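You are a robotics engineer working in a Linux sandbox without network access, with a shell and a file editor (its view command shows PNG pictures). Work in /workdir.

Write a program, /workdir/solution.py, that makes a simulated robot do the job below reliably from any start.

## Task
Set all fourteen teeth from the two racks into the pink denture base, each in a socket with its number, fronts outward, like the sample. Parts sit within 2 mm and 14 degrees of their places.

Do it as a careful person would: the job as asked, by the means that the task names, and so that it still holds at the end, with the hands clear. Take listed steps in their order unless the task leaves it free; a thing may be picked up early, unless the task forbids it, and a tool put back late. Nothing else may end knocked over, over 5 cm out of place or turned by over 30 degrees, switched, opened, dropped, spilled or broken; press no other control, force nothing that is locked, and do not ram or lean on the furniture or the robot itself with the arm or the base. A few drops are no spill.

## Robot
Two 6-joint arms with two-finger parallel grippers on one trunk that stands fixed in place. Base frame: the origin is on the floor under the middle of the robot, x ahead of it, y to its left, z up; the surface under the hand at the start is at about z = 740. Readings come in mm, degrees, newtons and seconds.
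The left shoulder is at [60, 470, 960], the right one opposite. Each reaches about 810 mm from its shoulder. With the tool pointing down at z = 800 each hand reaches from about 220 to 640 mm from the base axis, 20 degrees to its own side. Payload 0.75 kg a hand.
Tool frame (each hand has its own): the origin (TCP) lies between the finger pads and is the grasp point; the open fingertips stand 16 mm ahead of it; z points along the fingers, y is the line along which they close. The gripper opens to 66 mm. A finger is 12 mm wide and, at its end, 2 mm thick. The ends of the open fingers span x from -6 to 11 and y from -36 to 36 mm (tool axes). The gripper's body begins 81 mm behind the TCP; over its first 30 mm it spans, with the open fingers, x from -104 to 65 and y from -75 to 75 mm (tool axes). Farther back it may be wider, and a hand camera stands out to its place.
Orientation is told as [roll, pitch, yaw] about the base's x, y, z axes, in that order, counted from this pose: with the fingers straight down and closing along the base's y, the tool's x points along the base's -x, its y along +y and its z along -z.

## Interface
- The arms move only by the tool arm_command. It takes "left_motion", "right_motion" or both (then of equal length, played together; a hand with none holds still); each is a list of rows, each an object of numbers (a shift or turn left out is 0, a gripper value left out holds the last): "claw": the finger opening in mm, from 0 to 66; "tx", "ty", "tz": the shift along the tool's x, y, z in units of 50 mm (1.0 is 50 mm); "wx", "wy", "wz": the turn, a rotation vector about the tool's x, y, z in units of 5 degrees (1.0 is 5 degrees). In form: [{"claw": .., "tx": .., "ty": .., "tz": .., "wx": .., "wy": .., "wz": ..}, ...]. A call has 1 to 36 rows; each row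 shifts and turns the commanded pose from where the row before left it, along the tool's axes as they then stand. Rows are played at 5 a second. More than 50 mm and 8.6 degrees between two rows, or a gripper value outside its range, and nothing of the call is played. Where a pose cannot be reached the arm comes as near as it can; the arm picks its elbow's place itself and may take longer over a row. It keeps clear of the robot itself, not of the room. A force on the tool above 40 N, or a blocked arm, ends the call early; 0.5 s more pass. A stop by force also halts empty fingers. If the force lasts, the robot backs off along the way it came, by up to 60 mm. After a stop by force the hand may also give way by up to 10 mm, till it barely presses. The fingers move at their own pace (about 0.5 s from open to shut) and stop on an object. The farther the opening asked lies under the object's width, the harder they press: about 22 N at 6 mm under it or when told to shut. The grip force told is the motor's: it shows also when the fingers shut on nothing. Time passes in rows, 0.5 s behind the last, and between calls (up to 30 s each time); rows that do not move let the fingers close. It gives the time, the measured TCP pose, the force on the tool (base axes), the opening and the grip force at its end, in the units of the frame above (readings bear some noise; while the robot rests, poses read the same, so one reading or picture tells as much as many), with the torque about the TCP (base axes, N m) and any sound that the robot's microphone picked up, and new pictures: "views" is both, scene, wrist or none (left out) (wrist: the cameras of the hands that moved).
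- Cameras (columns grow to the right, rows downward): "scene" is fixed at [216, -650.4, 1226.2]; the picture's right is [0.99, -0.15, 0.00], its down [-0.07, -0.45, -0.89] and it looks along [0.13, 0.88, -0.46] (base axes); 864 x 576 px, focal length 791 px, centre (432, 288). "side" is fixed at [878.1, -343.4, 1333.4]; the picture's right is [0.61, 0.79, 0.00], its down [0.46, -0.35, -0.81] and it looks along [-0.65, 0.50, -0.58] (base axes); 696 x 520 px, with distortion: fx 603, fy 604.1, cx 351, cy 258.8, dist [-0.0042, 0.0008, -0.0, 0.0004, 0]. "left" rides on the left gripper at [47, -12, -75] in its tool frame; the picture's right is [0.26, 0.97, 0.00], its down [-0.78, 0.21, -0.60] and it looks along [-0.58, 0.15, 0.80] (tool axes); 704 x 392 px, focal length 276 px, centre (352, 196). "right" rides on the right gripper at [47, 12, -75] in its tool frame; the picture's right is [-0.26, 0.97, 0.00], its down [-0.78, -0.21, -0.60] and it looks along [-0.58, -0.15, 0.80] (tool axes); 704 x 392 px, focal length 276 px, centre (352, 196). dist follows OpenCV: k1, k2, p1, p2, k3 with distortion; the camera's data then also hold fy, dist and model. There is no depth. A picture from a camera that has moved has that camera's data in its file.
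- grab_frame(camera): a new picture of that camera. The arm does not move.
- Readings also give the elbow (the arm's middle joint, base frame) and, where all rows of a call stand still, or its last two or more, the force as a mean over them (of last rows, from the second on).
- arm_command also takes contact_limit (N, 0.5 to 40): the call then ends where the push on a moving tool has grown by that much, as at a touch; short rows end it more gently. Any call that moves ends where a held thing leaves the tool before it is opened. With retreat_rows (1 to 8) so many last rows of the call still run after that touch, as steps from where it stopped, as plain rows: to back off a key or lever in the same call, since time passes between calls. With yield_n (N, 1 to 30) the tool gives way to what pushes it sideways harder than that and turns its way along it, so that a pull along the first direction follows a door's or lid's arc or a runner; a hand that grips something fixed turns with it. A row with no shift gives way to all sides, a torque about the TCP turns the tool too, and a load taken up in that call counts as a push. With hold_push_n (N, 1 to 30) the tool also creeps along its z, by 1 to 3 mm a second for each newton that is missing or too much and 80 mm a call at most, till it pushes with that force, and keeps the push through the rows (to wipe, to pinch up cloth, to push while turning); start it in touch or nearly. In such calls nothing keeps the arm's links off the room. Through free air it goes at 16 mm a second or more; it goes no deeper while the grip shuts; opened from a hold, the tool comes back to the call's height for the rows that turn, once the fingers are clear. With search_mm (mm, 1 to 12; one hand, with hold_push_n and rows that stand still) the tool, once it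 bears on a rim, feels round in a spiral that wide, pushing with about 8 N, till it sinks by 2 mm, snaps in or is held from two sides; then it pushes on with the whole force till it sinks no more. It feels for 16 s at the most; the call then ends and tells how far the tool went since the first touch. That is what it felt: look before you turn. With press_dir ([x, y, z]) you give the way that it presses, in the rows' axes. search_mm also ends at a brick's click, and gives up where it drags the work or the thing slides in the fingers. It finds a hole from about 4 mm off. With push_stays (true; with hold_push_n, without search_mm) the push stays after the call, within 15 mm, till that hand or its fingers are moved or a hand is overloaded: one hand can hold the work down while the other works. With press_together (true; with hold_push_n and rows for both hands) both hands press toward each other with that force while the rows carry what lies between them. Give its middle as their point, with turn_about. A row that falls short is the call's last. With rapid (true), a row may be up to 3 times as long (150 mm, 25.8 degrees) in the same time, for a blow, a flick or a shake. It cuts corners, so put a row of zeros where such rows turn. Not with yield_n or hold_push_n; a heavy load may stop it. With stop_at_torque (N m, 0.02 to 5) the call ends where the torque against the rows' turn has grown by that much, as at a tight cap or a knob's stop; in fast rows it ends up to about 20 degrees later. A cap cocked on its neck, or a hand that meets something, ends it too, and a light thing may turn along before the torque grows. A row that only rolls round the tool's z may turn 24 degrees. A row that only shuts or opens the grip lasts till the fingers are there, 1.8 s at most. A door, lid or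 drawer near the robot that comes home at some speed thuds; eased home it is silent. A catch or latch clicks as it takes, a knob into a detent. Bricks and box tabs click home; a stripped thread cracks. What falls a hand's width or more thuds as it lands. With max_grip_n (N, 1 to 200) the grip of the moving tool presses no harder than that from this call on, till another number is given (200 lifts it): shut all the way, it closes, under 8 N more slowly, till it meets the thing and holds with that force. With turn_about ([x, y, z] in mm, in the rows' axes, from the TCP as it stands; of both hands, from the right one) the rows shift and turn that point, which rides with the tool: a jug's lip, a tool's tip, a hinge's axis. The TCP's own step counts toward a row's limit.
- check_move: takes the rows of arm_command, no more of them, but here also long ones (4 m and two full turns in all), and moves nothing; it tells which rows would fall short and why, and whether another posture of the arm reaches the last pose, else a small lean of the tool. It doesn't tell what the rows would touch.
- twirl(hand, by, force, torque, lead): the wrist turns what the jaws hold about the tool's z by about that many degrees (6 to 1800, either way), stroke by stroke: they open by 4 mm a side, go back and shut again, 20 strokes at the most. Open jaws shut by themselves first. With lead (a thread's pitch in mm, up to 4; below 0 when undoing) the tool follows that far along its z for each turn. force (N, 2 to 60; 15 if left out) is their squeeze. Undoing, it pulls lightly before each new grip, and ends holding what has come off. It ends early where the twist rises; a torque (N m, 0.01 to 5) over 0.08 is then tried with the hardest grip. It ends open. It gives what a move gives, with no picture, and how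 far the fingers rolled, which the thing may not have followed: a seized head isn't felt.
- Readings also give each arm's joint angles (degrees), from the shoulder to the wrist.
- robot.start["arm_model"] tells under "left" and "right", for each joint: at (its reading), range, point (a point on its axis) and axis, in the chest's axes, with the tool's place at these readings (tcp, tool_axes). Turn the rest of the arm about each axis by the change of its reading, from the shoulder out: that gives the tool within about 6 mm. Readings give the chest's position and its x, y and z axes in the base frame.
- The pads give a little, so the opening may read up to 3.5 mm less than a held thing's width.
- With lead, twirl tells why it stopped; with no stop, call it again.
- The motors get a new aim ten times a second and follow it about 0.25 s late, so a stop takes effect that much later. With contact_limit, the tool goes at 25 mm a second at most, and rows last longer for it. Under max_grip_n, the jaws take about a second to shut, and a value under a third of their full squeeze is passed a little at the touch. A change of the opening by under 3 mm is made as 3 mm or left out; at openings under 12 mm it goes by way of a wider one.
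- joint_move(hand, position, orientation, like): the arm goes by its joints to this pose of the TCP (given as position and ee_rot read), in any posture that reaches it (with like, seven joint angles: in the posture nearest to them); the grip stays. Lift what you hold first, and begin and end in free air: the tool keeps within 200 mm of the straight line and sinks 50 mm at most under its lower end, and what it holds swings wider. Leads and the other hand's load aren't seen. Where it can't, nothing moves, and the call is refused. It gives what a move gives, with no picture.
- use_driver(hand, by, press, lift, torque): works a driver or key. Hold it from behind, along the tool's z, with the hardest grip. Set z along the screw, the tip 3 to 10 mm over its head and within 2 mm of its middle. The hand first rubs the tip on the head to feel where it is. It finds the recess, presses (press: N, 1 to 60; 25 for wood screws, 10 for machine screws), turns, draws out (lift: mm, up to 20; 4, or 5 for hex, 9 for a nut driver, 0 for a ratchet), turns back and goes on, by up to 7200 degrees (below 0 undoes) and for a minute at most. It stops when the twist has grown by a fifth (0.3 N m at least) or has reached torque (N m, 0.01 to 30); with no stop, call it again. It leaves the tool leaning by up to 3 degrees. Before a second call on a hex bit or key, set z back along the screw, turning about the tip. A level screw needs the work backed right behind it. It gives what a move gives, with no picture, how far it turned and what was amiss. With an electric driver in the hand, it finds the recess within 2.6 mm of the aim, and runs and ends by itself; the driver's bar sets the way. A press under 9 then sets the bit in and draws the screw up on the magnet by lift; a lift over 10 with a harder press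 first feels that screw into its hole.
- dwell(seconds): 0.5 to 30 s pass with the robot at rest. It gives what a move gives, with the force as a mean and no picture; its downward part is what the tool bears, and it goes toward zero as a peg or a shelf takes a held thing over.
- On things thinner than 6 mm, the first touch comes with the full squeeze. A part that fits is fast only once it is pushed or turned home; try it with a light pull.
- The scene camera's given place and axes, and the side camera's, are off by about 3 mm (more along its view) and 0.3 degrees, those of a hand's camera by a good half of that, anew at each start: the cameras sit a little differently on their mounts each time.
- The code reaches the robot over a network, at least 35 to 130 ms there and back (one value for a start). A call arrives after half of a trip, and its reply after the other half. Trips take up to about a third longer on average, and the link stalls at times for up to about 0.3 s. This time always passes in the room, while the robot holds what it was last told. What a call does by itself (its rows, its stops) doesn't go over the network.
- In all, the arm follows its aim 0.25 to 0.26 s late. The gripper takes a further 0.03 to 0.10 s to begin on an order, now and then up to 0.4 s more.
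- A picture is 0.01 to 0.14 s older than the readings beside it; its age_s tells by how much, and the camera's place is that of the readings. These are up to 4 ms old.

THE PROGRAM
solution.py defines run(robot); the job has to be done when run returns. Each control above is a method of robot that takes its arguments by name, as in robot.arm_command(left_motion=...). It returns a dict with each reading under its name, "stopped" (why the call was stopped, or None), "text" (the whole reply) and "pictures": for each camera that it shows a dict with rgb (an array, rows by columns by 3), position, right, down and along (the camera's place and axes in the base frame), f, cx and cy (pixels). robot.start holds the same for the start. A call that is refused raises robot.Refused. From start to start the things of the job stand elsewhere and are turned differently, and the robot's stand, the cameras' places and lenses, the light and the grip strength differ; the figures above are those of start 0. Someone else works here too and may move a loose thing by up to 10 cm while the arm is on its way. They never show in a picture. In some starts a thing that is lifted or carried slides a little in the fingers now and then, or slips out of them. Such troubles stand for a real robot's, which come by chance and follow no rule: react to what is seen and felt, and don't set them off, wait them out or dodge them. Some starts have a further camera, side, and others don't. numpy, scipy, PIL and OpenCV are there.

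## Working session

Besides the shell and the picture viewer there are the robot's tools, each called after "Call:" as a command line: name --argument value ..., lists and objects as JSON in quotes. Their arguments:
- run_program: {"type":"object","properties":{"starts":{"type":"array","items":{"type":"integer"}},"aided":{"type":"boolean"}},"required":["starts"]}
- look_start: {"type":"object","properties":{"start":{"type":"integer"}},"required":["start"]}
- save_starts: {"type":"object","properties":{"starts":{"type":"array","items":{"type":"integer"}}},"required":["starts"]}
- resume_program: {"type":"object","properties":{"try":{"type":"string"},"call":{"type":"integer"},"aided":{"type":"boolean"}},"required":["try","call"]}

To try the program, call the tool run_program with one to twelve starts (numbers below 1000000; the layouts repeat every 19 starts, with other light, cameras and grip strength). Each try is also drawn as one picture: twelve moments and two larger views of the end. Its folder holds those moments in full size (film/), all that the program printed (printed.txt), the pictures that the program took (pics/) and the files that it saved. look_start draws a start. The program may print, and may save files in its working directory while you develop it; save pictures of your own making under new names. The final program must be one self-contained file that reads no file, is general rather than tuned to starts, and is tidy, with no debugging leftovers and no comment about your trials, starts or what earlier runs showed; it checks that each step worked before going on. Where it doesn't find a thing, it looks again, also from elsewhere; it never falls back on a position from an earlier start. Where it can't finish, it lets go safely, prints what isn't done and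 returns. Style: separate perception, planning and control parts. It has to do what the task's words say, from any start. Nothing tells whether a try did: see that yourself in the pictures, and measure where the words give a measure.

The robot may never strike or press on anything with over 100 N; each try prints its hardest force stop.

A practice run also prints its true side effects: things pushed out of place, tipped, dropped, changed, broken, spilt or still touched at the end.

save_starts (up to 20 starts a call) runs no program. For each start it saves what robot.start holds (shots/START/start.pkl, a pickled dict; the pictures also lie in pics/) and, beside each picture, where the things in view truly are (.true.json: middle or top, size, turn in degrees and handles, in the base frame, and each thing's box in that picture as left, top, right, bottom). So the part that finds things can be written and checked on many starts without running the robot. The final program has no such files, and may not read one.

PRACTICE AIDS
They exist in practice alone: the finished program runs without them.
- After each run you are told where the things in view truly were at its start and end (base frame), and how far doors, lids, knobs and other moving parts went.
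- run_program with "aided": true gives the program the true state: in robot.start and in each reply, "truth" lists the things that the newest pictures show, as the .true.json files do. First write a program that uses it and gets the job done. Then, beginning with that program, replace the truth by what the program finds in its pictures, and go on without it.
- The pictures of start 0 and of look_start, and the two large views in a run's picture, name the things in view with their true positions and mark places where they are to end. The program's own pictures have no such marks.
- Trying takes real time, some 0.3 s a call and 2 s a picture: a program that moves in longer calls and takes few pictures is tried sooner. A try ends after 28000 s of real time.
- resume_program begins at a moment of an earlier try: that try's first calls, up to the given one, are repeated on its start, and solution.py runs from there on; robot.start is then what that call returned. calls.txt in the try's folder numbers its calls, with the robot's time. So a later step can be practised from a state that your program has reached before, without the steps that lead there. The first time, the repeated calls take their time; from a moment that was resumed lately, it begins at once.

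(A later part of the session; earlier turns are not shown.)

```bash
cd /workdir; cat src/p_job.py
```

```text
# ======================================================================================
# Control: looking for the teeth and checking the base
# ======================================================================================

class Scout:
    """Uses the arms' cameras to keep what is known about the bench up to date."""

    def __init__(self, robot):
        self.arms = [Arm(robot, hand) for hand in ('left', 'right')]
        self.arm = self.arms[0]     # the arm at work; the other is parked
        self.bench = None
        self.decoys = []            # ivory spots that proved not to be teeth
        self.clue = None            # the place where a tooth has just gone missing
        self.searches = 0           # since a tooth was last picked up
        self.base_lost = False

    def use(self, arm):
        if arm is not self.arm:
            self.arm.park()
        self.arm = arm

    def use_nearest(self, place):
        """Take the arm nearest to a place, unless the one at work holds a tooth or is nearly as near."""
        if not self.arm.shut:
            self.use(min(self.arms, key=lambda arm: gap(arm.chain.shoulder, place) - 25 * (arm is self.arm)))

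    # ---- The loose teeth

    def close_views(self, place, least):
        """Look at a place from one side after another, yielding the ivory spot there and the views that show it."""
        sightings, known = [], 1
        for joints in islice(viewpoints(self.arm, place, Ground(self.bench), 40), 9):
            view = self.arm.look_from(joints, 40)
            sightings.append((view, ivory_spots(view)))
            if len(sightings) >= 3 + 2 * len(spots_near(sightings, place, 14)):
                return
            spot, views = locate_spot(sightings, place)
            if len(views) > known and (len(views) >= least or len(sightings) >= least + 2):
                known = len(views)
                yield spot, views

    def examine(self, place, least=3, handicap=1.15):
        """Look closely at a place; a tooth recognised there joins the loose ones and is returned with its views."""
        bench, tooth, views = self.bench, None, []
        self.use_nearest(place)
        self.decoys.append(place)
        for spot, views in self.close_views(place, least):
            match, unexplained = recognise(views, spot, bench.handicaps(handicap), bench.surroundings(spot))
            tooth = match if unexplained < 0.4 else None
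            note('examined', match.shape.kind, match.middle, 'yaw %.0f tilt %.0f' % (yaw_of(match.frame), tilt_of(match.frame)), len(views), 'u %.2f lead %.2f' % (unexplained, match.lead), 'dz %.1f' % (spot[2] - SPOT_Z), true_of(match.middle))  #DEV
            if unexplained > 0.5 or (unexplained < 0.3 and match.lead > 1.25) or len(views) >= 6:
                break
        keep('examine', views=views, place=place, tooth=tooth)  #DEV
        if not views: note('nothing at', place)  #DEV
        for view in views:
            bench.racks = trim_racks(bench.racks, view, place)
            view.forget()
        if tooth:
            self.decoys.pop()
            bench.add(tooth)
        return tooth, views

    def examine_spots(self, sightings, least):
        """Examine the promising ivory spots of some views till no tooth is missing; the teeth found, with their views."""
        bench, found = self.bench, []
        places = bench.promising_spots(sightings, least)
        while places := [place for place in places if bench.missing_kinds() and all(
                gap(place, other) > 11 for other in self.decoys + [tooth.middle for tooth in bench.loose])]:
            distances = [gap(place, self.arm.tool[:3, 3]) for place in places[:len(bench.missing_kinds())]]
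            found.append(self.examine(places.pop(int(np.argmin(distances)))))
        return [(tooth, views) for tooth, views in found if tooth]

    def review(self):
        """Where more teeth of a kind are known than there can be, look at them all again; the least sure gives way."""
        bench = self.bench
        for kind in bench.surplus_kinds():
            for tooth in bench.on_table(kind):
                bench.loose.remove(tooth)
                self.examine(tooth.middle, 5, 1.0)
        for kind in bench.surplus_kinds():
            for tooth in sorted(bench.on_table(kind), key=lambda tooth: (not tooth.lies, tooth.lead))[:1]:
                bench.loose.remove(tooth)
                self.examine(tooth.middle, 5, 1.5)

    def take_stock(self):
        """Calibrate, map the table and recognise the teeth, which then serve to calibrate more finely."""
        for arm in self.arms:
            arm.jump(arm.parked)
        evidence, sightings = look_round(self.arms)
        bench = self.bench = Bench(evidence.base, *map_table([view for view, _ in sightings]))
        bench.places = [bench.base[:3, 3], *evidence.marks[bench.bareness()[map_cells(evidence.marks)] > 8]]
        note('base', evidence.base[:3, 3], yaw_of(evidence.base), len(bench.places))  #DEV
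        found = [(tooth, views) for tooth, views in self.examine_spots(sightings, 0.1) if tilt_of(tooth.frame) < 10]
        for tooth, views in found:
            evidence.add_mark(tooth.middle, (TABLE_Z + tooth.shape.height / 2, 0.1), views,
                              [view.project(tooth.middle) + offset for view, offset in zip(views, tooth.offsets)])
        evidence.calibrate()
        bench.base = evidence.base
        for (tooth, _), mark in zip(found[::-1], evidence.marks[::-1]):
            tooth.expected = shift(*mark - tooth.middle) @ tooth.expected
        self.clue = bench.base[:3, 3]
        note('base', evidence.base[:3, 3], yaw_of(evidence.base), 'missing', bench.missing_kinds())  #DEV
        keep('bench', racks=bench.racks, things=bench.things, base=evidence.base)  #DEV

    def search(self):
        """Look for the teeth that are not accounted for: near the last clue, on the gum, all over the table,
        and last on the base's plate, where they are hardest to tell."""
        bench, clue, self.clue, of_base = self.bench, self.clue, None, []
        note('search', clue, bench.missing_kinds())  #DEV
        self.decoys = self.decoys * (self.searches == 0)
        self.searches += 1
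        twist, least = (0, 100, -100)[self.searches % 3], 0.5 - 0.4 * self.searches
        if clue is not None:
            self.use_nearest(clue)
            self.examine_spots([(view, ivory_spots(view)) for view in look_over(self.arm, clue)], least)
        if bench.missing_kinds():
            of_base = list(islice(self.base_views(), 5))
            keep('ofbase', views=of_base, bases=[view.tool @ view.calibration.mount @ inverse(view.camera) for view in of_base], filled=[socket.name for socket in bench.filled])  #DEV
            self.sort_out(of_base)
        for arm in sorted(self.arms, key=lambda arm: arm is not self.arm):
            if bench.missing_kinds():
                self.use(arm)
                self.examine_spots([(view, ivory_spots(view)) for view in survey(arm, twist)], least)
        if bench.missing_kinds():
            self.recognise_on_base(of_base, find_strays(of_base, bench.filled, on_plate=True))
        self.review()

    def confirm(self, tooth):
        """Correct a loose tooth's pose by how the hand now sees it."""
        view, bench = self.arm.view(), self.bench
        match, unexplained = look_again(view, tooth, bench.surroundings(tooth.middle))
        note('confirm', 'u %.2f' % unexplained, match.change)  #DEV
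        keep('confirm', views=[view], tooth=match)  #DEV
        if unexplained > (0.6 if bench.on_base(tooth.middle) else 0.38):
            bench.loose.remove(tooth)
            raise Trouble(f'the {tooth.shape.kind} is no longer where it was')
        tooth.expected, tooth.change = match.frame, np.zeros(6)

    # ---- The base

    def sight(self, view, others=(), focus=(0, 0)):
        """The base's pose in a view that should show it."""
        base = track_base(view, self.bench.base, self.bench.filled, others, focus)
        if base is None:
            self.base_lost = True
            raise Trouble('the base is no longer where it was')
        self.bench.base = levelled(base)
        return base

    def refind_base(self):
        """Look for the base round its last place, then all over the table."""
        bench, place = self.bench, self.bench.base[:3, 3]
        self.use_nearest(place)
        for look in (partial(look_over, place=place), survey):
            base = base_among(look(self.arm), place, bench.filled)
            if base is not None:
                bench.base, self.base_lost = levelled(base), False
                note('base again', bench.base[:3, 3], yaw_of(bench.base))  #DEV
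                return
        raise Trouble('the base was not found again')

    def base_views(self):
        """Views of the base, in its own frame, from one side after another."""
        self.use_nearest(self.bench.base[:3, 3])
        for joints in viewpoints(self.arm, self.bench.base[:3, 3], Ground(self.bench), WIDE_OPEN, 125, 0.36):
            view = self.arm.look_from(joints)
            yield view.from_frame(self.sight(view))

    def in_order(self, views):
        """Whether some views, in the base's frame, show the last tooth right down, all others there, and none astray."""
        filled, last = self.bench.filled, self.bench.unchecked
        note('seats', len(views), last.name, seat_votes(views, last, filled), [(s.name, '%.2f' % crown_share(views, s, filled)) for s in filled if crown_share(views, s, filled) < 0.7])  #DEV
        return not (any(crown_share(views, socket, filled) < NO_CROWN for socket in filled) or find_strays(views, filled)
                    or (last in filled and seat_votes(views, last, filled) < 1.5))

    def inspect(self):
        """Look at the base till all on it is seen to be in order, or else sort out what is not."""
        bench, views = self.bench, []
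        for view in islice(self.base_views(), 5):
            views.append(view)
            if len(views) >= (4 if bench.complete else 2) and self.in_order(views):
                break
        else:
            self.sort_out(views)
            self.clue = bench.base[:3, 3]
        keep('inspect', views=views, bases=[view.tool @ view.calibration.mount @ inverse(view.camera) for view in views], filled=[socket.name for socket in bench.filled])  #DEV
        note('inspected', true_of(carry(bench.base @ bench.filled[-1].seat, (0, 0, 8))) if bench.filled else '')  #DEV
        bench.unchecked = None

    def sort_out(self, views):
        """Find out from some views, in the base's frame, which teeth on it are not seated and how they lie."""
        bench = self.bench
        bench.loose = [tooth for tooth in bench.loose if not bench.on_base(tooth.middle)]
        bench.filled = [socket for socket in bench.filled if not crown_share(views, socket, bench.filled) < NO_CROWN]
        strays = find_strays(views, bench.filled)
        for socket in list(bench.filled):
            doubtful = socket is bench.unchecked and seat_votes(views, socket, bench.filled) < 0
            if doubtful or any(gap(place, socket.frame[:3, 3]) < 6 for place in strays):
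                if tooth := unseated_tooth(views, socket, bench.filled):
                    note('UNSEATED', socket.name)  #DEV
                    bench.filled.remove(socket)
                    if tooth.lies:
                        self.recognise_on_base(views, [tooth.middle])
                    else:
                        bench.add(replace(tooth, expected=bench.base @ tooth.expected))
        self.recognise_on_base(views, find_strays(views, bench.filled))

    def recognise_on_base(self, views, places):
        """Note the missing teeth that some views show at any of some places, all in the base's frame."""
        bench, views = self.bench, [view.from_frame(inverse(self.bench.base)) for view in views]
        for place in carry(bench.base, np.reshape(places, (-1, 3))):
            if bench.missing_kinds() and all(length(place - tooth.middle) > 8 for tooth in bench.loose):
                tooth, unexplained = recognise(views, place, bench.handicaps(1.5), bench.surroundings(place))
                note('STRAY', tooth.shape.kind, tooth.middle, 'yaw %.0f tilt %.0f' % (yaw_of(tooth.frame), tilt_of(tooth.frame)), 'u %.2f lead %.2f' % (unexplained, tooth.lead), true_of(tooth.middle))  #DEV
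                if unexplained < 0.45:
                    bench.add(tooth)


# ======================================================================================
# Control: the job
# ======================================================================================

class Job(Scout):
    """Sets the teeth one by one, checking each step and recovering from what goes wrong."""

    MOST_STEPS = 200
    MOST_SEARCHES = 4       # since a tooth was last picked up
    MOST_TROUBLES = 8       # in a row

    def __init__(self, robot):
        super().__init__(robot)
        self.planner = None
        self.carrying = None        # the move of the tooth in the hand, with its hold as measured

    # ---- Taking a tooth

    def surround(self, tooth, hold):
        """Bring the open fingers down round a tooth: beside a lying one, till they touch what it lies on."""
        arm, goal = self.arm, carry(tooth.frame @ hold.tool, GRIP_POINT)
        above = 5 * tooth.lies * arm.slope(GRIP_POINT)
        arm.glide(shift(*above) @ tooth.frame @ hold.tool, 5)
        if tooth.lies:
            beside = arm.settle(GRIP_POINT, goal + above, 0.6, 1.5, arm.slope(GRIP_POINT))
            arm.sink(GRIP_POINT, goal[2] - 0.5, 3)
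        else:
            beside = arm.settle(GRIP_POINT, goal, 0.6, 0.7)
        note('settled', carry(arm.tool, GRIP_POINT) - goal)  #DEV
        if beside > 1.6 or abs(carry(arm.tool, GRIP_POINT) - goal)[2] > (3.6 if tooth.lies else 1.6):
            raise Trouble(f'the fingers could not be brought round the {tooth.shape.kind}')

    def close_on(self, move):
        """Shut the fingers.  Unless the tooth stands on the table it could spring out of them, so they pinch it gently
        first, and only a boxy back tooth that may go straight to its socket is then squeezed in full."""
        arm, tooth, width = self.arm, move.tooth, move.hold.width
        steady = not (tooth.lies or self.bench.on_base(tooth.middle))
        if not steady:
            arm.grip(width - PINCH)
            note('pinched', arm.opening, '%.1f' % arm.claw, arm.reply[f'{arm.hand}_grasp_force'])  #DEV
        if steady or (tooth.shape.period == 180 and move.patience and arm.holding and arm.opening < width + 1.5):
            arm.grip(0)

    def take(self, move):
        """Pick a loose tooth up."""
        arm, tooth, hold = move.arm, move.tooth, move.hold
        note('-----', tooth.shape.kind, tooth.middle, 'for', move.socket.name, arm.hand, 'lean %.0f skew %.0f' % (hold.lean, hold.skew), 'rolling' * bool(hold.rolling), 'w %.1f' % hold.width)  #DEV
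        self.use(arm)
        if arm.rows > 250:
            arm.park()
        self.bench.failures.append(tooth.frame @ hold.tool)
        arm.travel(arm.calibration.solve(shift(0, 0, 45) @ tooth.frame @ hold.tool), opening=hold.approach)
        arm.glide(shift(0, 0, 16) @ tooth.frame @ hold.tool, 12, look=True)
        self.confirm(tooth)
        self.surround(tooth, hold)
        self.confirm(tooth)
        tool = inverse(tooth.frame) @ arm.tool
        self.bench.loose.remove(tooth)
        self.close_on(move)
        hold = gripped(tooth.shape, tool, arm.opening)
        note('gripped', arm.opening, '%.1f %.1f' % (hold.width - PAD_GIVE, move.hold.width - PAD_GIVE))  #DEV
        if not arm.holding or abs(arm.opening + PAD_GIVE - hold.width) > 2.2:
            raise Trouble(f'the fingers did not close properly on the {tooth.shape.kind}')
        self.carrying = replace(move, hold=hold)
        self.bench.failures.pop()
        self.searches = 0
        arm.rise(30, look=True)
        self.measure(arm.view(), 4 if tooth.lies else 1.5)

    def measure(self, view, doubt=1.5):
        """Update the hold of the tooth in the hand, whose tilt is in doubt by some degrees."""
        hold = self.carrying.hold
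        if not self.arm.holding:
            raise Trouble(f'the {hold.shape.kind} has left the fingers')
        match, unexplained = find_in_hand(view, hold.shape, inverse(hold.tool), doubt)
        note('in hand', 'u %.2f' % unexplained, match.change, 'tip', match.frame[:3, 3] - match.expected[:3, 3], 'w', view.opening, 'tilt %.0f' % tilt_of(view.tool @ match.frame), true_of(carry(view.tool @ match.frame, (0, 0, hold.shape.height / 2)), True))  #DEV
        keep('hand', views=[view], tooth=match)  #DEV
        if unexplained < 0.4:
            self.carrying.hold = Hold(hold.shape, inverse(match.frame), view.opening + PAD_GIVE)

    # ---- Putting it down

    def lay_down(self, frame):
        """Lower the tooth in the hand till it touches the table, and let go; where it then is."""
        arm, hold = self.arm, self.carrying.hold
        note('put down', frame[:3, 3], 'yaw %.0f tilt %.0f' % (yaw_of(frame), tilt_of(frame)))  #DEV
        surface = carry(frame, hold.shape.surface)
        foot = carry(inverse(frame @ hold.tool), surface[surface[:, 2].argmin()])
        arm.travel(arm.calibration.solve(shift(0, 0, 45) @ frame @ hold.tool))
        arm.glide(shift(0, 0, 5) @ frame @ hold.tool, 12)
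        arm.sink(foot, surface[:, 2].min() - 0.5, press=1, further=2.5)
        arm.rest()
        place = carry(arm.tool @ inverse(hold.tool), (0, 0, 10))
        note('down', carry(arm.tool, foot), 'tilt %.1f' % tilt_of(arm.tool @ inverse(hold.tool)))  #DEV
        self.carrying = None
        arm.release(10)
        arm.rise(40)
        return place

    def put_down(self, frame):
        """Put the tooth in the hand on the table, and see how it has come to rest."""
        place = self.lay_down(frame)
        tooth, _ = self.examine(place)
        self.clue = None if tooth else place

    # ---- Setting it in

    def line_up(self, mouth):
        """Measure tooth and base, and bring the one over a mouth of the other; the base's pose, or None."""
        arm, bench, socket = self.arm, self.bench, self.carrying.socket
        joints = base_lookout(arm, arm.calibration.solve(bench.base @ mouth @ self.carrying.hold.tool)[5], bench)
        if joints is None:
            return None
        view = arm.look_from(joints)
        self.measure(view, 5 if self.carrying.misses else 1.5)
        base, hold = self.sight(view), self.carrying.hold
        note('free', '%.2f' % crown_share([view.from_frame(base)], socket, bench.filled))  #DEV
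        if crown_share([view.from_frame(base)], socket, bench.filled) > 0.6:
            bench.unchecked = socket
            return None
        if strain([arm], shift(0, 0, 15) @ base @ mouth @ hold.tool)[0] == np.inf:
            return None
        arm.travel(arm.calibration.solve(shift(0, 0, 24) @ base @ mouth @ hold.tool))
        arm.glide(shift(0, 0, 14) @ base @ mouth @ hold.tool, look=True)
        view = arm.view()
        base = self.sight(view, [(hold.shape, inverse(base) @ arm.tool @ inverse(hold.tool))], socket.frame[:3, 3])
        keep('hover', views=[view], base=base, held=inverse(hold.tool), socket=socket.name)  #DEV
        return base

    def enter(self, base, mouth):
        """Lower the tooth in the hand into a mouth; whether it went in."""
        arm, move = self.arm, self.carrying
        tip, centre = inverse(move.hold.tool)[:3, 3], (base @ mouth)[:3, 3]
        shut, parted = room_to_sink(move.hold, mouth, self.bench.filled)
        aim = centre + next_aim(move.misses, centre - (arm.tool @ arm.calibration.mount)[:3, 3])
        arm.settle(tip, aim + 14 * UP, 0.9, 3)
        above = aim + 4.5 * arm.slope(tip) - 0.4 * (arm.slope(tip) - UP)
        arm.glide(shift(*above - centre) @ base @ mouth @ move.hold.tool, 4)
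        arm.settle(tip, above, 0.35, 2.3, arm.slope(tip))
        start = carry(arm.tool, tip)
        arm.sink(tip, aim[2] - np.clip(shut + 0.5, 3, 6))
        height = carry(arm.tool, tip)[2]
        note('sunk', start - centre, '->', carry(arm.tool, tip) - centre, 'room %.1f %.1f' % (shut, parted), arm.opening, 'aim', aim - centre)  #DEV
        if aim[2] - height < np.clip(shut - 1, 2.2, 3.4):
            move.misses.append(start + (height + GIVE_WAY - start[2]) * arm.slope(tip) - GIVE_WAY * UP - centre)
            arm.rise(25)
            return False
        arm.settle(tip, np.r_[aim[:2], max(height, aim[2] - max(parted - 0.5, 2.8))], 1.3, 1.0, tries=3)
        note('letting go', carry(arm.tool, tip) - centre)  #DEV
        keep('deep', views=[arm.view()], base=base, held=inverse(move.hold.tool), socket=move.socket.name)  #DEV
        return True

    def set_in(self, mouth):
        """Try to set the tooth in the hand into a mouth of its socket."""
        move = self.carrying
        move.patience -= 1
        base = self.line_up(mouth)
        if base is not None:
            self.bench.unchecked = move.socket
            if self.enter(base, mouth):
                self.carrying = None
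                self.bench.filled.append(move.socket)
                self.arm.release(RELEASE)
                self.arm.rise(26, 7)

    def deliver(self):
        """Bring the tooth in the hand to its socket, or else to a place where it can be taken better."""
        mouth, rest = self.planner.destination(self.carrying)
        if mouth is None:
            self.put_down(rest)
        else:
            self.set_in(mouth)

    # ---- The whole

    def withdraw(self):
        """Bring the arms back into free air.  Fingers that are not known to carry a tooth open first."""
        arm = self.arm
        self.clue = carry(arm.tool, FINGERTIP)
        if not arm.holding:
            self.carrying = None
        with suppress(Trouble, arm.robot.Refused):
            arm.rest(None if self.carrying else arm.opening + 8 if arm.shut else arm.claw)
        for arm in self.arms:
            with suppress(Trouble, arm.robot.Refused):
                if carry(arm.tool, FINGERTIP)[2] < TRAVEL_Z + 20:
                    arm.rise(40)
            with suppress(Trouble, arm.robot.Refused):
                arm.park()

    def step(self):
        """Do the next thing; False when there is nothing more to do."""
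        bench = self.bench
        if self.planner is None:
            self.take_stock()
            self.planner = Planner(self.arms, self.bench)
            self.review()
        elif self.base_lost:
            self.refind_base()
        elif self.carrying:
            self.deliver()
        elif bench.unchecked:
            self.inspect()
        elif bench.complete:
            return False
        elif self.clue is not None and bench.missing_kinds():
            self.search()
        elif bench.loose and (move := self.planner.next_move()):
            self.clue = None
            self.take(move)
        elif self.searches < self.MOST_SEARCHES:
            bench.loose = []
            self.search()
        else:
            return False
        return True

    def work(self):
        troubles = 0
        for _ in range(self.MOST_STEPS):
            try:
                if troubles >= self.MOST_TROUBLES or not self.step():
                    break
                troubles = 0
            except (Trouble, self.arm.robot.Refused) as trouble:
                note('TROUBLE', trouble)  #DEV
                print(f'Recovering: {trouble}.')
                troubles += 1
                self.withdraw()

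    def finish(self):
        """Leave the hands empty and clear, and tell what is not done."""
        if self.carrying:
            with suppress(Trouble, self.arm.robot.Refused):
                self.lay_down(self.carrying.tooth.frame)
        self.withdraw()
        done = [socket for socket in self.bench.filled if socket is not self.bench.unchecked] if self.bench else []
        rest = ', '.join(socket.name for socket in SOCKETS if socket not in done)
        print(f'Not done: no tooth is seen to be set in socket {rest}.' if rest else 'All fourteen teeth are set.')


def run(robot):
    job = Job(robot)
    job.work()
    job.finish()
```

```bash
cd /workdir; cat src/k_plan.py
```

```text
# ======================================================================================
# Planning: where the gripper has room
# ======================================================================================

CLUTTER_HEIGHT = 85.0       # other things near the work are no higher than this
LOOKING_Z = TABLE_Z + 65    # the gripper looks at things from no lower than this
DECK = (195.0, 845.0)       # the robot's own deck: how far it reaches in x, and its height
RELEASE = 4.0               # by how much the fingers open to let go of a tooth in a socket
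GIVE_WAY = 0.7              # by how much deeper than it is an arm reads when it bears on something


class Arch:
    """The heights of the base and of its teeth, in its own frame."""

    CELL, HALF = 0.5, 110

    def __init__(self):
        points = (np.indices((2 * self.HALF + 1, 2 * self.HALF + 1)).transpose(1, 2, 0) - self.HALF) * self.CELL
        gum = np.zeros(points.shape[:2], np.uint8)
        cv2.polylines(gum, [np.transpose(self.cells(GUM_LINE)[::-1]).astype(np.int32)], False, 1, round(GUM_WIDTH / self.CELL))
        self.bare = np.where(gum, 0, np.where(length(points) < BASE_RADIUS + 2, -PALATE_DEPTH, -np.inf))
        crowns = np.full((len(SOCKETS), *gum.shape), -99, np.float32)
        for crown, (shape, seat) in zip(crowns, seated_teeth(SOCKETS)):
            surface = carry(seat, shape.surface)
            np.maximum.at(crown, self.cells(surface), surface[:, 2])
            crown[:] = grown(crown, 1)
        self.crowns, self.owners = np.maximum(crowns.max(0), self.bare), crowns.argmax(0)

    def cells(self, points):
        cells = np.clip(points[..., :2] / self.CELL + self.HALF + 0.5, 0, 2 * self.HALF)
        return tuple(np.moveaxis(cells.astype(int), -1, 0))

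    def heights(self, points, filled):
        cells, there = self.cells(points), np.array([socket in filled for socket in SOCKETS])
        return np.where(there[self.owners[cells]], self.crowns[cells], self.bare[cells])


ARCH = Arch()


class Bench:
    """What is known about the table and the work on it."""

    def __init__(self, base, racks, things):
        self.base = base
        self.filled = []        # the sockets that hold their teeth
        self.unchecked = None   # the socket last worked at, till the base has been looked at
        self.loose = []         # matches of the teeth that stand or lie about
        self.places = []        # where teeth have stood, so that the table is level there
        self.failures = []      # tool poses in which a tooth could not be taken
        self.racks, self.things = racks, things

    @property
    def complete(self):
        return len(self.filled) == len(SOCKETS)

    def on_table(self, kind):
        return [tooth for tooth in self.loose if tooth.shape.kind == kind and not self.on_base(tooth.middle)]

    def on_base(self, place):
        return gap(place, self.base[:3, 3]) < BASE_RADIUS + 5 and place[2] > RIM_Z - 25

    def missing_kinds(self):
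        """One entry for each empty socket that no loose tooth is known for."""
        return list((self.wanted() - Counter(tooth.shape.kind for tooth in self.loose)).elements())

    def surplus_kinds(self):
        return list(Counter(tooth.shape.kind for tooth in self.loose) - self.wanted())

    def wanted(self):
        return Counter(socket.kind for socket in SOCKETS if socket not in self.filled)

    def handicaps(self, factor=1.15):
        """For recognising a tooth: a factor against each kind of which none is missing."""
        return {kind: 1.0 if kind in self.missing_kinds() else factor for kind in SHAPES}

    def add(self, tooth):
        """Note a tooth that was found: as seated if it is right down in an empty socket, else as loose."""
        for socket in SOCKETS:
            if socket not in self.filled and socket.kind == tooth.shape.kind and socket.holds(inverse(self.base) @ tooth.frame):
                self.filled.append(socket)
                return
        self.loose = [other for other in self.loose if length(other.middle - tooth.middle) > 4] + [tooth]
        if tilt_of(tooth.frame) < 10 and not self.on_base(tooth.middle):
            self.places.append(tooth.frame[:3, 3])

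    def surroundings(self, place):
        """The base and the known teeth near a place, but for one right there."""
        teeth = [(tooth.shape, tooth.frame) for tooth in self.loose if 5 < length(tooth.middle - place) < 40]
        if gap(place, self.base[:3, 3]) > 2 * BASE_RADIUS:
            return Surroundings(teeth)
        return Surroundings(teeth + crowns_in(self.filled, self.base), self.base)

    def promising_spots(self, sightings, least):
        """The places of the ivory spots in some views that may be teeth, the likeliest first."""
        marks, votes, chances, _ = gather_spots(sightings, 8)
        merits = (votes / (chances + 1.5) - 0.6 * (grown(self.racks, 2) > 0)[map_cells(marks)] - 0.3 * self.things[map_cells(marks)]
                  - np.maximum(gap(marks, np.median(self.places, axis=0)) - 300, 0) / 400)
        return [marks[index] for index in np.argsort(-merits) if merits[index] > least and votes[index] > 0.2 * chances[index]]

    def bareness(self):
        """For each of MAP_POINTS, how far the table is bare round it."""
        taken = self.racks | (opened(self.things, 5) > 0) | (gap(MAP_POINTS, self.base[:3, 3]) < BASE_RADIUS + 10)
        for other in self.loose:
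            taken[map_cells(other.middle)] = True
        return ndimage.distance_transform_edt(~taken) * MAP_CELL

    def free_places(self):
        """Places among the teeth where one can be put down, and what speaks against each."""
        among = np.zeros(self.racks.shape, np.uint8)
        cv2.fillConvexPoly(among, cv2.convexHull(np.transpose(map_cells(np.array(self.places))[::-1]).astype(np.int32)), 1)
        room, places = self.bareness() * among, []
        while len(places) < 14 and room.max() > 18:
            places.append((MAP_POINTS[np.unravel_index(room.argmax(), room.shape)], room.max()))
            room[gap(MAP_POINTS, places[-1][0]) < 50] = 0
        return np.reshape([place for place, _ in places], (-1, 3)), np.array([max(40 - free, 0) / 8 for _, free in places])


class Ground:
    """Maps of how high things stand round a tooth: as far as is known, and as is to be feared.

    Each map has a second, widened form for the sparse points of the gripper's body.
    """

    def __init__(self, bench, tooth=None):
        self.bench = bench
        known = np.where(MAP_POINTS[..., 0] < DECK[0], DECK[1], np.where(bench.racks, RACK_Z, TABLE_Z)).astype(np.float32)
        for other in bench.loose:
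            if other is not tooth:
                surface = carry(other.frame, other.shape.surface)
                np.maximum.at(known, map_cells(surface), surface[:, 2])
        away = np.ones(known.shape, np.uint8)
        away[map_cells(np.array(bench.places + [other.middle for other in bench.loose] + [MAP_CORNER]))] = 0
        away = cv2.distanceTransform(away, cv2.DIST_L2, 3) * MAP_CELL
        feared = TABLE_Z + bench.things * (np.clip(1.5 * (away - 18), 0, CLUTTER_HEIGHT) + 1.5 * np.maximum(away - 125, 0))
        base = RIM_Z + ARCH.heights(carry(inverse(bench.base), MAP_POINTS), bench.filled)
        self.known = grown(known, 1), grown(np.maximum(known, base).astype(np.float32), 6) + 4
        self.feared = feared, grown(np.maximum(feared, TABLE_Z + 15).astype(np.float32), 6) + 4

    def clearances(self, tools, openings):
        """How far the gripper stays above what is known, and above what is feared."""
        fingers, body = carry(tools, finger_points(openings)), carry(tools, BODY_POINTS)
        cells = map_cells(fingers), map_cells(body)
        known, feared = ([heights[own] for heights, own in zip(maps, cells)] for maps in (self.known, self.feared))
        near = gap(fingers, self.bench.base[:3, 3]) < BASE_RADIUS + 3
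        arch = RIM_Z + ARCH.heights(carry(inverse(self.bench.base), fingers[near]), self.bench.filled)
        known[0][near] = np.maximum(known[0][near], arch)
        return [np.minimum((fingers[..., 2] - low).min(-1), (body[..., 2] - high).min(-1)) for low, high in (known, feared)]


def strain(arms, tools):
    """For each arm, how awkward some tool poses are; infinite where they cannot be taken up."""
    costs = []
    for arm in arms:
        joints = arm.calibration.solve(tools, rough=True)
        cost = np.maximum(45 - joints[..., 2], 0) ** 2 / 70 + np.maximum(30 - joints[..., 4], 0) ** 2 / 100
        costs.append(np.where(arm.chain.allows(joints), cost, np.inf))
    return np.array(costs)


def viewpoints(arm, target, ground, opening, nearest=110, above=0.5):
    """Joint angles for close looks at a place, each from as new a side as possible.

    above is how far, in focal lengths, the place is to appear above the picture's middle.
    """
    mount, distances = arm.calibration.mount, np.arange(nearest, 230.0, 6)
    leans, yaws = (grid.ravel() for grid in np.meshgrid((8, 30, 42), np.arange(0, 360, 20)))
    turns = (turn('z', yaws + heading(target - arm.chain.shoulder)) @ turn('y', 180 - leans))[:, :3, :3]
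    rays = turns @ mount[:3, :3] @ unit(np.array([0, -above, 1]))
    tools = pose(turns[:, None], (target - turns @ mount[:3, 3])[:, None] - distances[:, None] * rays[:, None])
    known, feared = ground.clearances(tools, opening)
    fits = (known > 8) & (feared > 0) & (carry(tools, np.vstack([BODY_POINTS, FINGERTIP]))[..., 2].min(-1) > LOOKING_Z)
    tools = tools[np.arange(len(tools)), fits.argmax(1)]
    usable = fits.any(1) & (strain([arm], tools)[0] < np.inf)
    merits = np.where(usable, -distances[fits.argmax(1)] - 2 * np.abs(leans - 30) / 3, -np.inf)
    joints, novelty = arm.calibration.solve(tools), np.full(len(rays), 0.8)
    for _ in range(usable.sum()):
        best = np.argmax(merits + 200 * novelty - 0.15 * np.abs(joints - arm.joints).max(1))
        merits[best], novelty = -np.inf, np.minimum(novelty, length(rays - rays[best]))
        yield joints[best]


def face(arm, target, distance, lean, side_lean, spin, beside=0):
    """Joint angles that put a target into the finger-free half of the hand's view; or None.

    The hand leans further outward than asked where it could not reach otherwise.
    """
    azimuth = heading(target - arm.chain.shoulder)
    for lean in range(lean, 41, 3):
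        tool = (shift(*target) @ turn('z', azimuth) @ turn('x', side_lean) @ turn('y', 180 - lean)
                @ turn('z', spin) @ shift(-8, beside, -distance - FINGERTIP[2]))
        joints = arm.calibration.solve(tool)
        if arm.chain.allows(joints):
            return joints
    return None


def base_lookout(arm, spin, bench):
    """Joint angles that show the base, and a held tooth against bare table beside it."""
    bareness, options = bench.bareness(), []
    for extra in (0, -40, 40, -80, 80):
        for beside in (-60, 60):
            joints = face(arm, bench.base[:3, 3], 42, 0, 0, wrap(spin + extra), beside)
            if joints is not None:
                tool = arm.calibration.tool(joints)
                eye = (tool @ arm.calibration.mount)[:3, 3]
                ray = carry(tool, FINGERTIP) - eye
                backdrop = bareness[map_cells(eye + ray * (TABLE_Z - eye[2]) / ray[2])]
                options.append((min(backdrop, 30) - abs(extra) / 8 - tilt_of(tool @ FINGERS_DOWN) / 3, joints))
    return max(options, key=lambda option: option[0], default=(0, None))[1]


# ======================================================================================
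# Planning: how to hold a tooth and where to take it
# ======================================================================================

# How far up a standing tooth the fingers take it: on its front and back, and on its sides.
GRIP_HEIGHTS = {'central incisor': (10.2, 13.6), 'lateral incisor': (10.2, 13.4), 'canine': (10.5, 12.5),
                'premolar': (11.9, 12.3), 'molar': (11.9, 12.3)}
LEANS = (-42, -34, -26, -18, -9, 0, 8, 15, 22, 28, 34, 39, 44)
MOST_LEAN = 55      # beyond this the camera is too low to see the sockets


@dataclass(eq=False)
class Hold:
    """A way to hold a tooth, or a stack of such ways."""
    shape: Shape
    tool: np.ndarray        # the tool's pose in the tooth's frame
    width: np.ndarray

    def __getitem__(self, index):
        return Hold(self.shape, self.tool[index], np.asarray(self.width)[index])

    def __add__(self, other):
        return Hold(self.shape, np.concatenate([self.tool, other.tool]), np.r_[self.width, other.width])

    @property
    def approach(self):
        """The opening with which the fingers come down round the tooth."""
        return np.maximum(self.width + 8, 13.0)

    @property
    def lean(self):
        """Of the tool from the tooth's axis; positive where the camera looks at the tooth's side."""
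        return np.degrees(np.arctan2(-self.tool[..., 2, 0], -self.tool[..., 2, 2]))

    @property
    def skew(self):
        """By how much the fingers close aslant of the tooth's faces."""
        return np.abs((heading(self.tool[..., :2, 1]) + 45) % 90 - 45)

    @property
    def blind(self):
        """Whether the camera looks along the tooth, so that the crown hides the root."""
        return np.abs(self.lean + 25) < 21

    @property
    def rolling(self):
        """Whether the fingers are on the slopes of a front tooth."""
        return (self.shape.period == 360) & (np.abs(self.tool[..., 1, 1]) > 0.5)

    @property
    def cost(self):
        return (np.abs(self.lean - 8) / 12 + self.skew / 5 + 3.0 * self.blind + 2.0 * self.rolling
                + 4.0 * (self.blind & self.rolling))


def centred(shape, tools):
    """Holds with some tool poses shifted so that the tooth is midway between the fingers."""
    beside, across, ahead = np.moveaxis(carry(inverse(tools), shape.surface[::3]) - FINGERTIP, -1, 0)
    between = (ahead < 0) & (np.abs(beside) < 5.3 - 0.28 * ahead)
    low, high = across.min(-1, initial=99, where=between), across.max(-1, initial=-99, where=between)
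    return Hold(shape, tools @ pose(position=np.outer(low + high, (0, 0.5, 0))), high - low)


def standing_holds(shape):
    return centred(shape, np.array([
        standing(0, 0, GRIP_HEIGHTS[shape.kind][60 < yaw % 180 < 120], yaw) @ turn('y', 180 - lean) @ shift(*-GRIP_POINT)
        for yaw in range(0, 360, 15) for lean in LEANS]))


STANDING_HOLDS = {kind: standing_holds(shape) for kind, shape in SHAPES.items()}


def pinches(tooth, height, yaw=0, cants=(0,), lift=0.0):
    """Holds on a lying tooth at some height along it, with the fingertips right down at what it lies on."""
    floor = max(carry(tooth.frame, tooth.shape.surface)[:, 2].min(), TABLE_Z)
    place = standing(*carry(tooth.frame, (0, 0, height))[:2], floor + 0.3 + lift, heading(-tooth.frame[:3, 2]) + yaw)
    return centred(tooth.shape, inverse(tooth.frame) @ place @ np.array([
        shift(0, 0, 6 * abs(np.sin(np.radians(cant)))) @ turn('x', cant) @ turn('y', 180 - slope)
        @ shift(np.clip(-slope / 4, -4.9, 4.9), 0, 0) @ turn('z', spin) @ shift(*-FINGERTIP)
        for cant in cants for slope in (-42, -35, -25, -12, 0, 12, 22, 30, 36, 42) for spin in (0, 180)]))


def holds_of(tooth):
    """The ways to take a tooth.  A lying one is pinched across its thickest part; fingers that would miss that part
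    if they stayed a little high are no way."""
    if not tooth.lies:
        return STANDING_HOLDS[tooth.shape.kind]
    on_its_side = tooth.shape.period == 360 and abs(tooth.frame[2, 0]) > 0.6
    holds, high = (pinches(tooth, 10.3 if on_its_side else 12.5, 0, (0, -12, 12, -22, 22), lift) for lift in (0, 1.5))
    missed = np.ptp(carry(inverse(holds.tool), tooth.shape.surface[::3])[..., 1], axis=-1) - high.width
    return holds[missed <= missed.min() + 0.35]


def makeshift_holds(tooth):
    """Ways to get a lying tooth out of a corner: by its root, or from end to end."""
    holds, high = (pinches(tooth, 3, lift=lift) + pinches(tooth, 8, 90, lift=lift) for lift in (0, 1.2))
    return holds[high.width > np.maximum(holds.width - 1, 2.5)]


def tipped(tooth, tilt, clearance):
    """A pose over the origin of a lying tooth that is tipped further the way it lies, to some tilt."""
    frame = turn('y', tilt - tilt_of(tooth.frame)) @ turn('z', -heading(tooth.frame[:3, 2])) @ shift(*-tooth.middle) @ tooth.frame
    return shift(0, 0, clearance - carry(frame, tooth.shape.surface)[:, 2].min()) @ frame


def gripped(shape, tool, opening):
    """The hold that the fingers have shut on; their opening shows if a back tooth is a quarter turn further round."""
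    turns = np.array((0, 90) if shape.period == 180 else (0,))
    holds = centred(shape, turn('z', turns) @ tool)
    return holds[np.argmin(np.abs(opening + PAD_GIVE - holds.width) + 0.4 * (turns > 0))]


def room_to_sink(hold, mouth, filled):
    """How deep a root can enter a socket's mouth before the fingers touch: while they hold it, and as they let go."""
    outlines = (carry(mouth @ hold.tool, finger_points(hold.width - PAD_GIVE + play)) for play in (0, 3, RELEASE + 1.5))
    return np.minimum.accumulate([(points[..., 2] - ARCH.heights(points, filled)).min(-1) for points in outlines])[1:]


def mouths_of(socket):
    """The poses of a tooth about to enter a socket: two where it looks the same both ways round."""
    return socket.frame @ turn('z', np.arange(0, 360, SHAPES[socket.kind].period))


def next_aim(misses, sight):
    """Where to try a socket's mouth next, from where the root has landed on its rim so far.

    The camera misjudges distances along its line of sight; the height of those landings tells by how much.
    """
    depth = 0.7 * (np.mean([np.clip(miss[2], -2.4, 2) for miss in misses]) + GIVE_WAY) * sight / sight[2] if misses else np.zeros(3)
    grid = np.mgrid[-3:3.1:0.25, -3:3.1:0.25, 0:1].reshape(3, -1).T
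    belief = np.exp(-(length(grid) / 1.3) ** 2)
    for miss in misses:
        belief *= 1 - 0.9 * np.exp(-(gap(depth + grid, miss) / 0.9) ** 4)
    return depth + grid[(np.exp(-(length(grid[:, None] - grid) / 0.8) ** 2) @ belief).argmax()]


@dataclass(eq=False)
class Move:
    """An arm takes a tooth with a hold, to bring it to a socket in the end."""
    tooth: Match
    socket: Socket
    arm: object
    hold: Hold
    patience: int       # how often it may be brought there before it is put down to be looked at again
    misses: list = field(default_factory=list)      # where its root has landed on the rim, from the mouth


class Planner:
    """Chooses the cheapest ways for the teeth.  Costs are arrays over the arms, the holds and the poses."""

    DETOUR = 9.0        # the cost of putting a tooth down to take it anew
    CORNERED = 14.0     # the cost of taking a lying tooth from which a makeshift hold is better
    HARD = 80.0         # the cost from which a tooth had better wait for the others to be out of its way
    HEADSTAND = 200.0   # the tilt from which a tooth on its cutting edge falls onto its front

    def __init__(self, arms, bench):
        self.arms, self.bench = arms, bench

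    def table_costs(self, holds, frames, ground):
        """Of taking a tooth, or of putting it down, in some poses; the fingers had better be level."""
        tools = frames @ holds.tool[:, None]
        costs = strain(self.arms, tools) + strain(self.arms, shift(0, 0, 45) @ tools) / 2
        crowding, possible = np.zeros(costs.shape[1:]), np.argwhere(costs.min(0) < np.inf)
        for part in np.array_split(possible, len(possible) // 1000 + 1):
            known, feared = ground.clearances(tools[tuple(part.T)], holds.approach[part[:, 0]])
            crowding[tuple(part.T)] = np.where(known < -9, np.inf, 5 * np.maximum(-known, 0) + np.maximum(-feared, 0) / 4)
        for failure in self.bench.failures:
            crowding += 6 * ((length(tools[..., :3, 3] - failure[:3, 3]) < 10)
                             & ((tools[..., :3, :3] * failure[:3, :3]).sum((-1, -2)) > 2.9))
        return costs + crowding + 45 * np.abs(tools[..., 2, 1])

    def reach_costs(self, holds, socket, ground):
        """Of bringing a tooth to each of a socket's mouths."""
        tools = self.bench.base @ mouths_of(socket) @ holds.tool[:, None]
        body = carry(tools, BODY_POINTS)
        known, feared = ((body[..., 2] - 6 - maps[1][map_cells(body)]).min(-1) for maps in (ground.known, ground.feared))
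        return (2 * strain(self.arms, tools) + strain(self.arms, shift(0, 0, 20) @ tools) / 2 + holds.cost[:, None]
                + np.where((known < -6) | (np.abs(holds.lean)[:, None] > MOST_LEAN), np.inf, np.maximum(-feared, 0) / 4))

    @staticmethod
    def sinking_costs(holds, socket, filled):
        """Of the want of room at each of a socket's mouths."""
        shut, parted = np.stack([room_to_sink(holds, mouth, filled) for mouth in mouths_of(socket)], -1)
        return np.where((shut < 2.5) | (parted < 1.5), np.inf, 2 * np.maximum(5 - shut, 0) ** 2 + 2 * np.maximum(4.5 - parted, 0) ** 2)

    def socket_costs(self, holds, socket, ground):
        return self.reach_costs(holds, socket, ground) + self.sinking_costs(holds, socket, self.bench.filled)

    def rests(self, tooth, first, socket, ground):
        """Poses to put a tooth down in, and the cost of all the way through each for some first holds.

        An incisor that lies with its root up cannot be stood up at once, but it can be let fall over onto its front.
        """
        places, doubts = self.bench.free_places()
        later, attitudes = STANDING_HOLDS[tooth.shape.kind], [np.eye(4)]
        later = later[later.skew < 1]
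        if tooth.lies:
            attitudes += [tipped(tooth, tilt_of(tooth.frame), 0), tipped(tooth, self.HEADSTAND, 2)][:1 + (tilt_of(tooth.frame) > 95)]
            later = later + holds_of(tooth)
        turns = turn('z', np.arange(0, 360, 15))[:, None] @ np.array(attitudes)
        frames = pose(position=places)[:, None, None] @ turns
        holds = first + later
        table = self.table_costs(holds, frames.reshape(-1, 4, 4), ground)
        onward = direct = self.socket_costs(holds, socket, ground).min(-1)
        for _ in range(3):
            after = (table + onward[..., None])[:, len(first.width):].min((0, 1)).reshape(frames.shape[:3])
            after[..., 2:] = 2 * self.DETOUR
            beside = np.minimum(np.maximum(np.roll(after, 1, 1), np.roll(after, -1, 1)), after + 10)
            costs = table + self.DETOUR + (0.7 * after + 0.3 * beside + doubts[:, None, None]).ravel()
            costs += holds.cost[:, None] / 2
            onward = np.minimum(direct, costs.min(-1, initial=np.inf))
        return frames.reshape(-1, 4, 4), costs[:, :len(first.width)]

    def share_out(self):
        """Give each loose tooth a socket: for each socket its tooth, the holds and their costs."""
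        bench, options = self.bench, {}
        empty = [socket for socket in SOCKETS if socket not in bench.filled]
        table = np.full((len(bench.loose), len(empty)), 1e6)
        for row, tooth in enumerate(bench.loose):
            ground, holds = Ground(bench, tooth), holds_of(tooth)
            taking = self.table_costs(holds, tooth.frame[None], ground)
            anew = STANDING_HOLDS[tooth.shape.kind]
            anew = anew[anew.skew < 1]
            taking = np.concatenate([taking, np.full((len(self.arms), len(anew.width), 1), min(taking.min(), 50) + self.DETOUR)], 1)
            holds, taking = (holds + anew)[taking.min((0, 2)) < np.inf], taking[:, taking.min((0, 2)) < np.inf]
            for column, socket in enumerate(empty):
                if socket.kind == tooth.shape.kind:
                    options[row, column] = tooth, holds, (taking + self.reach_costs(holds, socket, ground)).min(0)
                    table[row, column] = min((options[row, column][2] + self.sinking_costs(holds, socket, bench.filled)).min(), 100)
        return {empty[pair[1]]: options[pair] for pair in zip(*linear_sum_assignment(table)) if pair in options}

    def agenda(self):
        """Teeth and their sockets: first those that had better precede their neighbours, then the hard ones."""
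        shares = self.share_out()
        costs = np.zeros((len(SOCKETS), 2, 2))      # by whether the neighbours before and after are set earlier
        for socket, (_, holds, reaching) in shares.items():
            index = SOCKETS.index(socket)
            for before, after in np.ndindex(2, 2):
                filled = self.bench.filled + SOCKETS[max(index - before, 0):index] + SOCKETS[index + 1:index + 1 + after]
                costs[index, before, after] = min((reaching + self.sinking_costs(holds, socket, filled)).min(), 100)
        orders = np.indices([2] * (len(SOCKETS) + 1)).reshape(len(SOCKETS) + 1, -1).T
        before, after = orders[:, :-1], 1 - orders[:, 1:]
        totals = costs[np.arange(len(SOCKETS)), before, after].sum(1)
        regrets = np.where(before + after == 0, totals[:, None], np.inf).min(0) - costs[:, 0, 0] / 30
        return [(shares[socket][0], socket) for socket in sorted(shares, key=lambda socket: regrets[SOCKETS.index(socket)])]

    def best_move(self, tooth, socket):
        """The cheapest way to take a tooth for a socket, and the cost of all its way there."""
        holds, ground = holds_of(tooth), Ground(self.bench, tooth)
        taking = self.table_costs(holds, tooth.frame[None], ground)[..., 0]
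        patience = 0 if self.bench.on_base(tooth.middle) else 2 if tooth.lies else 4
        if tooth.lies and taking.min() > self.CORNERED:
            others = makeshift_holds(tooth)
            costs = self.table_costs(others, tooth.frame[None], ground)[..., 0] + self.CORNERED
            if costs.min(initial=np.inf) < taking.min():
                holds, taking, patience = others, costs, 0
        costs = taking + (self.socket_costs(holds, socket, ground).min(-1) if patience else np.inf)
        if costs.min() > (taking + holds.cost / 2).min() + self.DETOUR:
            easy = np.unique(np.argsort(taking + holds.cost / 2)[:, :20])
            detours = self.rests(tooth, holds[easy], socket, ground)[1].min(-1, initial=np.inf)
            costs[:, easy] = np.minimum(costs[:, easy], taking[:, easy] + detours)
        arm, hold = np.unravel_index(costs.argmin(), costs.shape)
        return Move(tooth, socket, self.arms[arm], holds[hold], patience), costs.min()

    def next_move(self):
        """How to take the next tooth, leaving those that are very hard to get at till last; None if there is no way."""
        hard = [(None, np.inf)]
        for tooth, socket in sorted(self.agenda(), key=lambda pair: not self.bench.on_base(pair[0].middle)):
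            move, cost = self.best_move(tooth, socket)
            if cost < self.HARD:
                return move
            hard.append((move, cost))
        return min(hard, key=lambda option: option[1])[0]

    def destination(self, move):
        """For a tooth in the hand: a mouth of its socket and None, or None and a pose on the table."""
        arm, ground = self.arms.index(move.arm), Ground(self.bench, move.tooth)
        direct = self.socket_costs(move.hold[None], move.socket, ground)[arm, 0] + (0 if move.patience > 0 else np.inf)
        if direct.min() > self.DETOUR:
            frames, costs = self.rests(move.tooth, move.hold[None], move.socket, ground)
            if costs[arm, 0].min(initial=np.inf) + 2 < direct.min():
                return None, frames[costs[arm, 0].argmin()]
        return (mouths_of(move.socket)[direct.argmin()], None) if direct.min() < np.inf else (None, move.tooth.frame)
```

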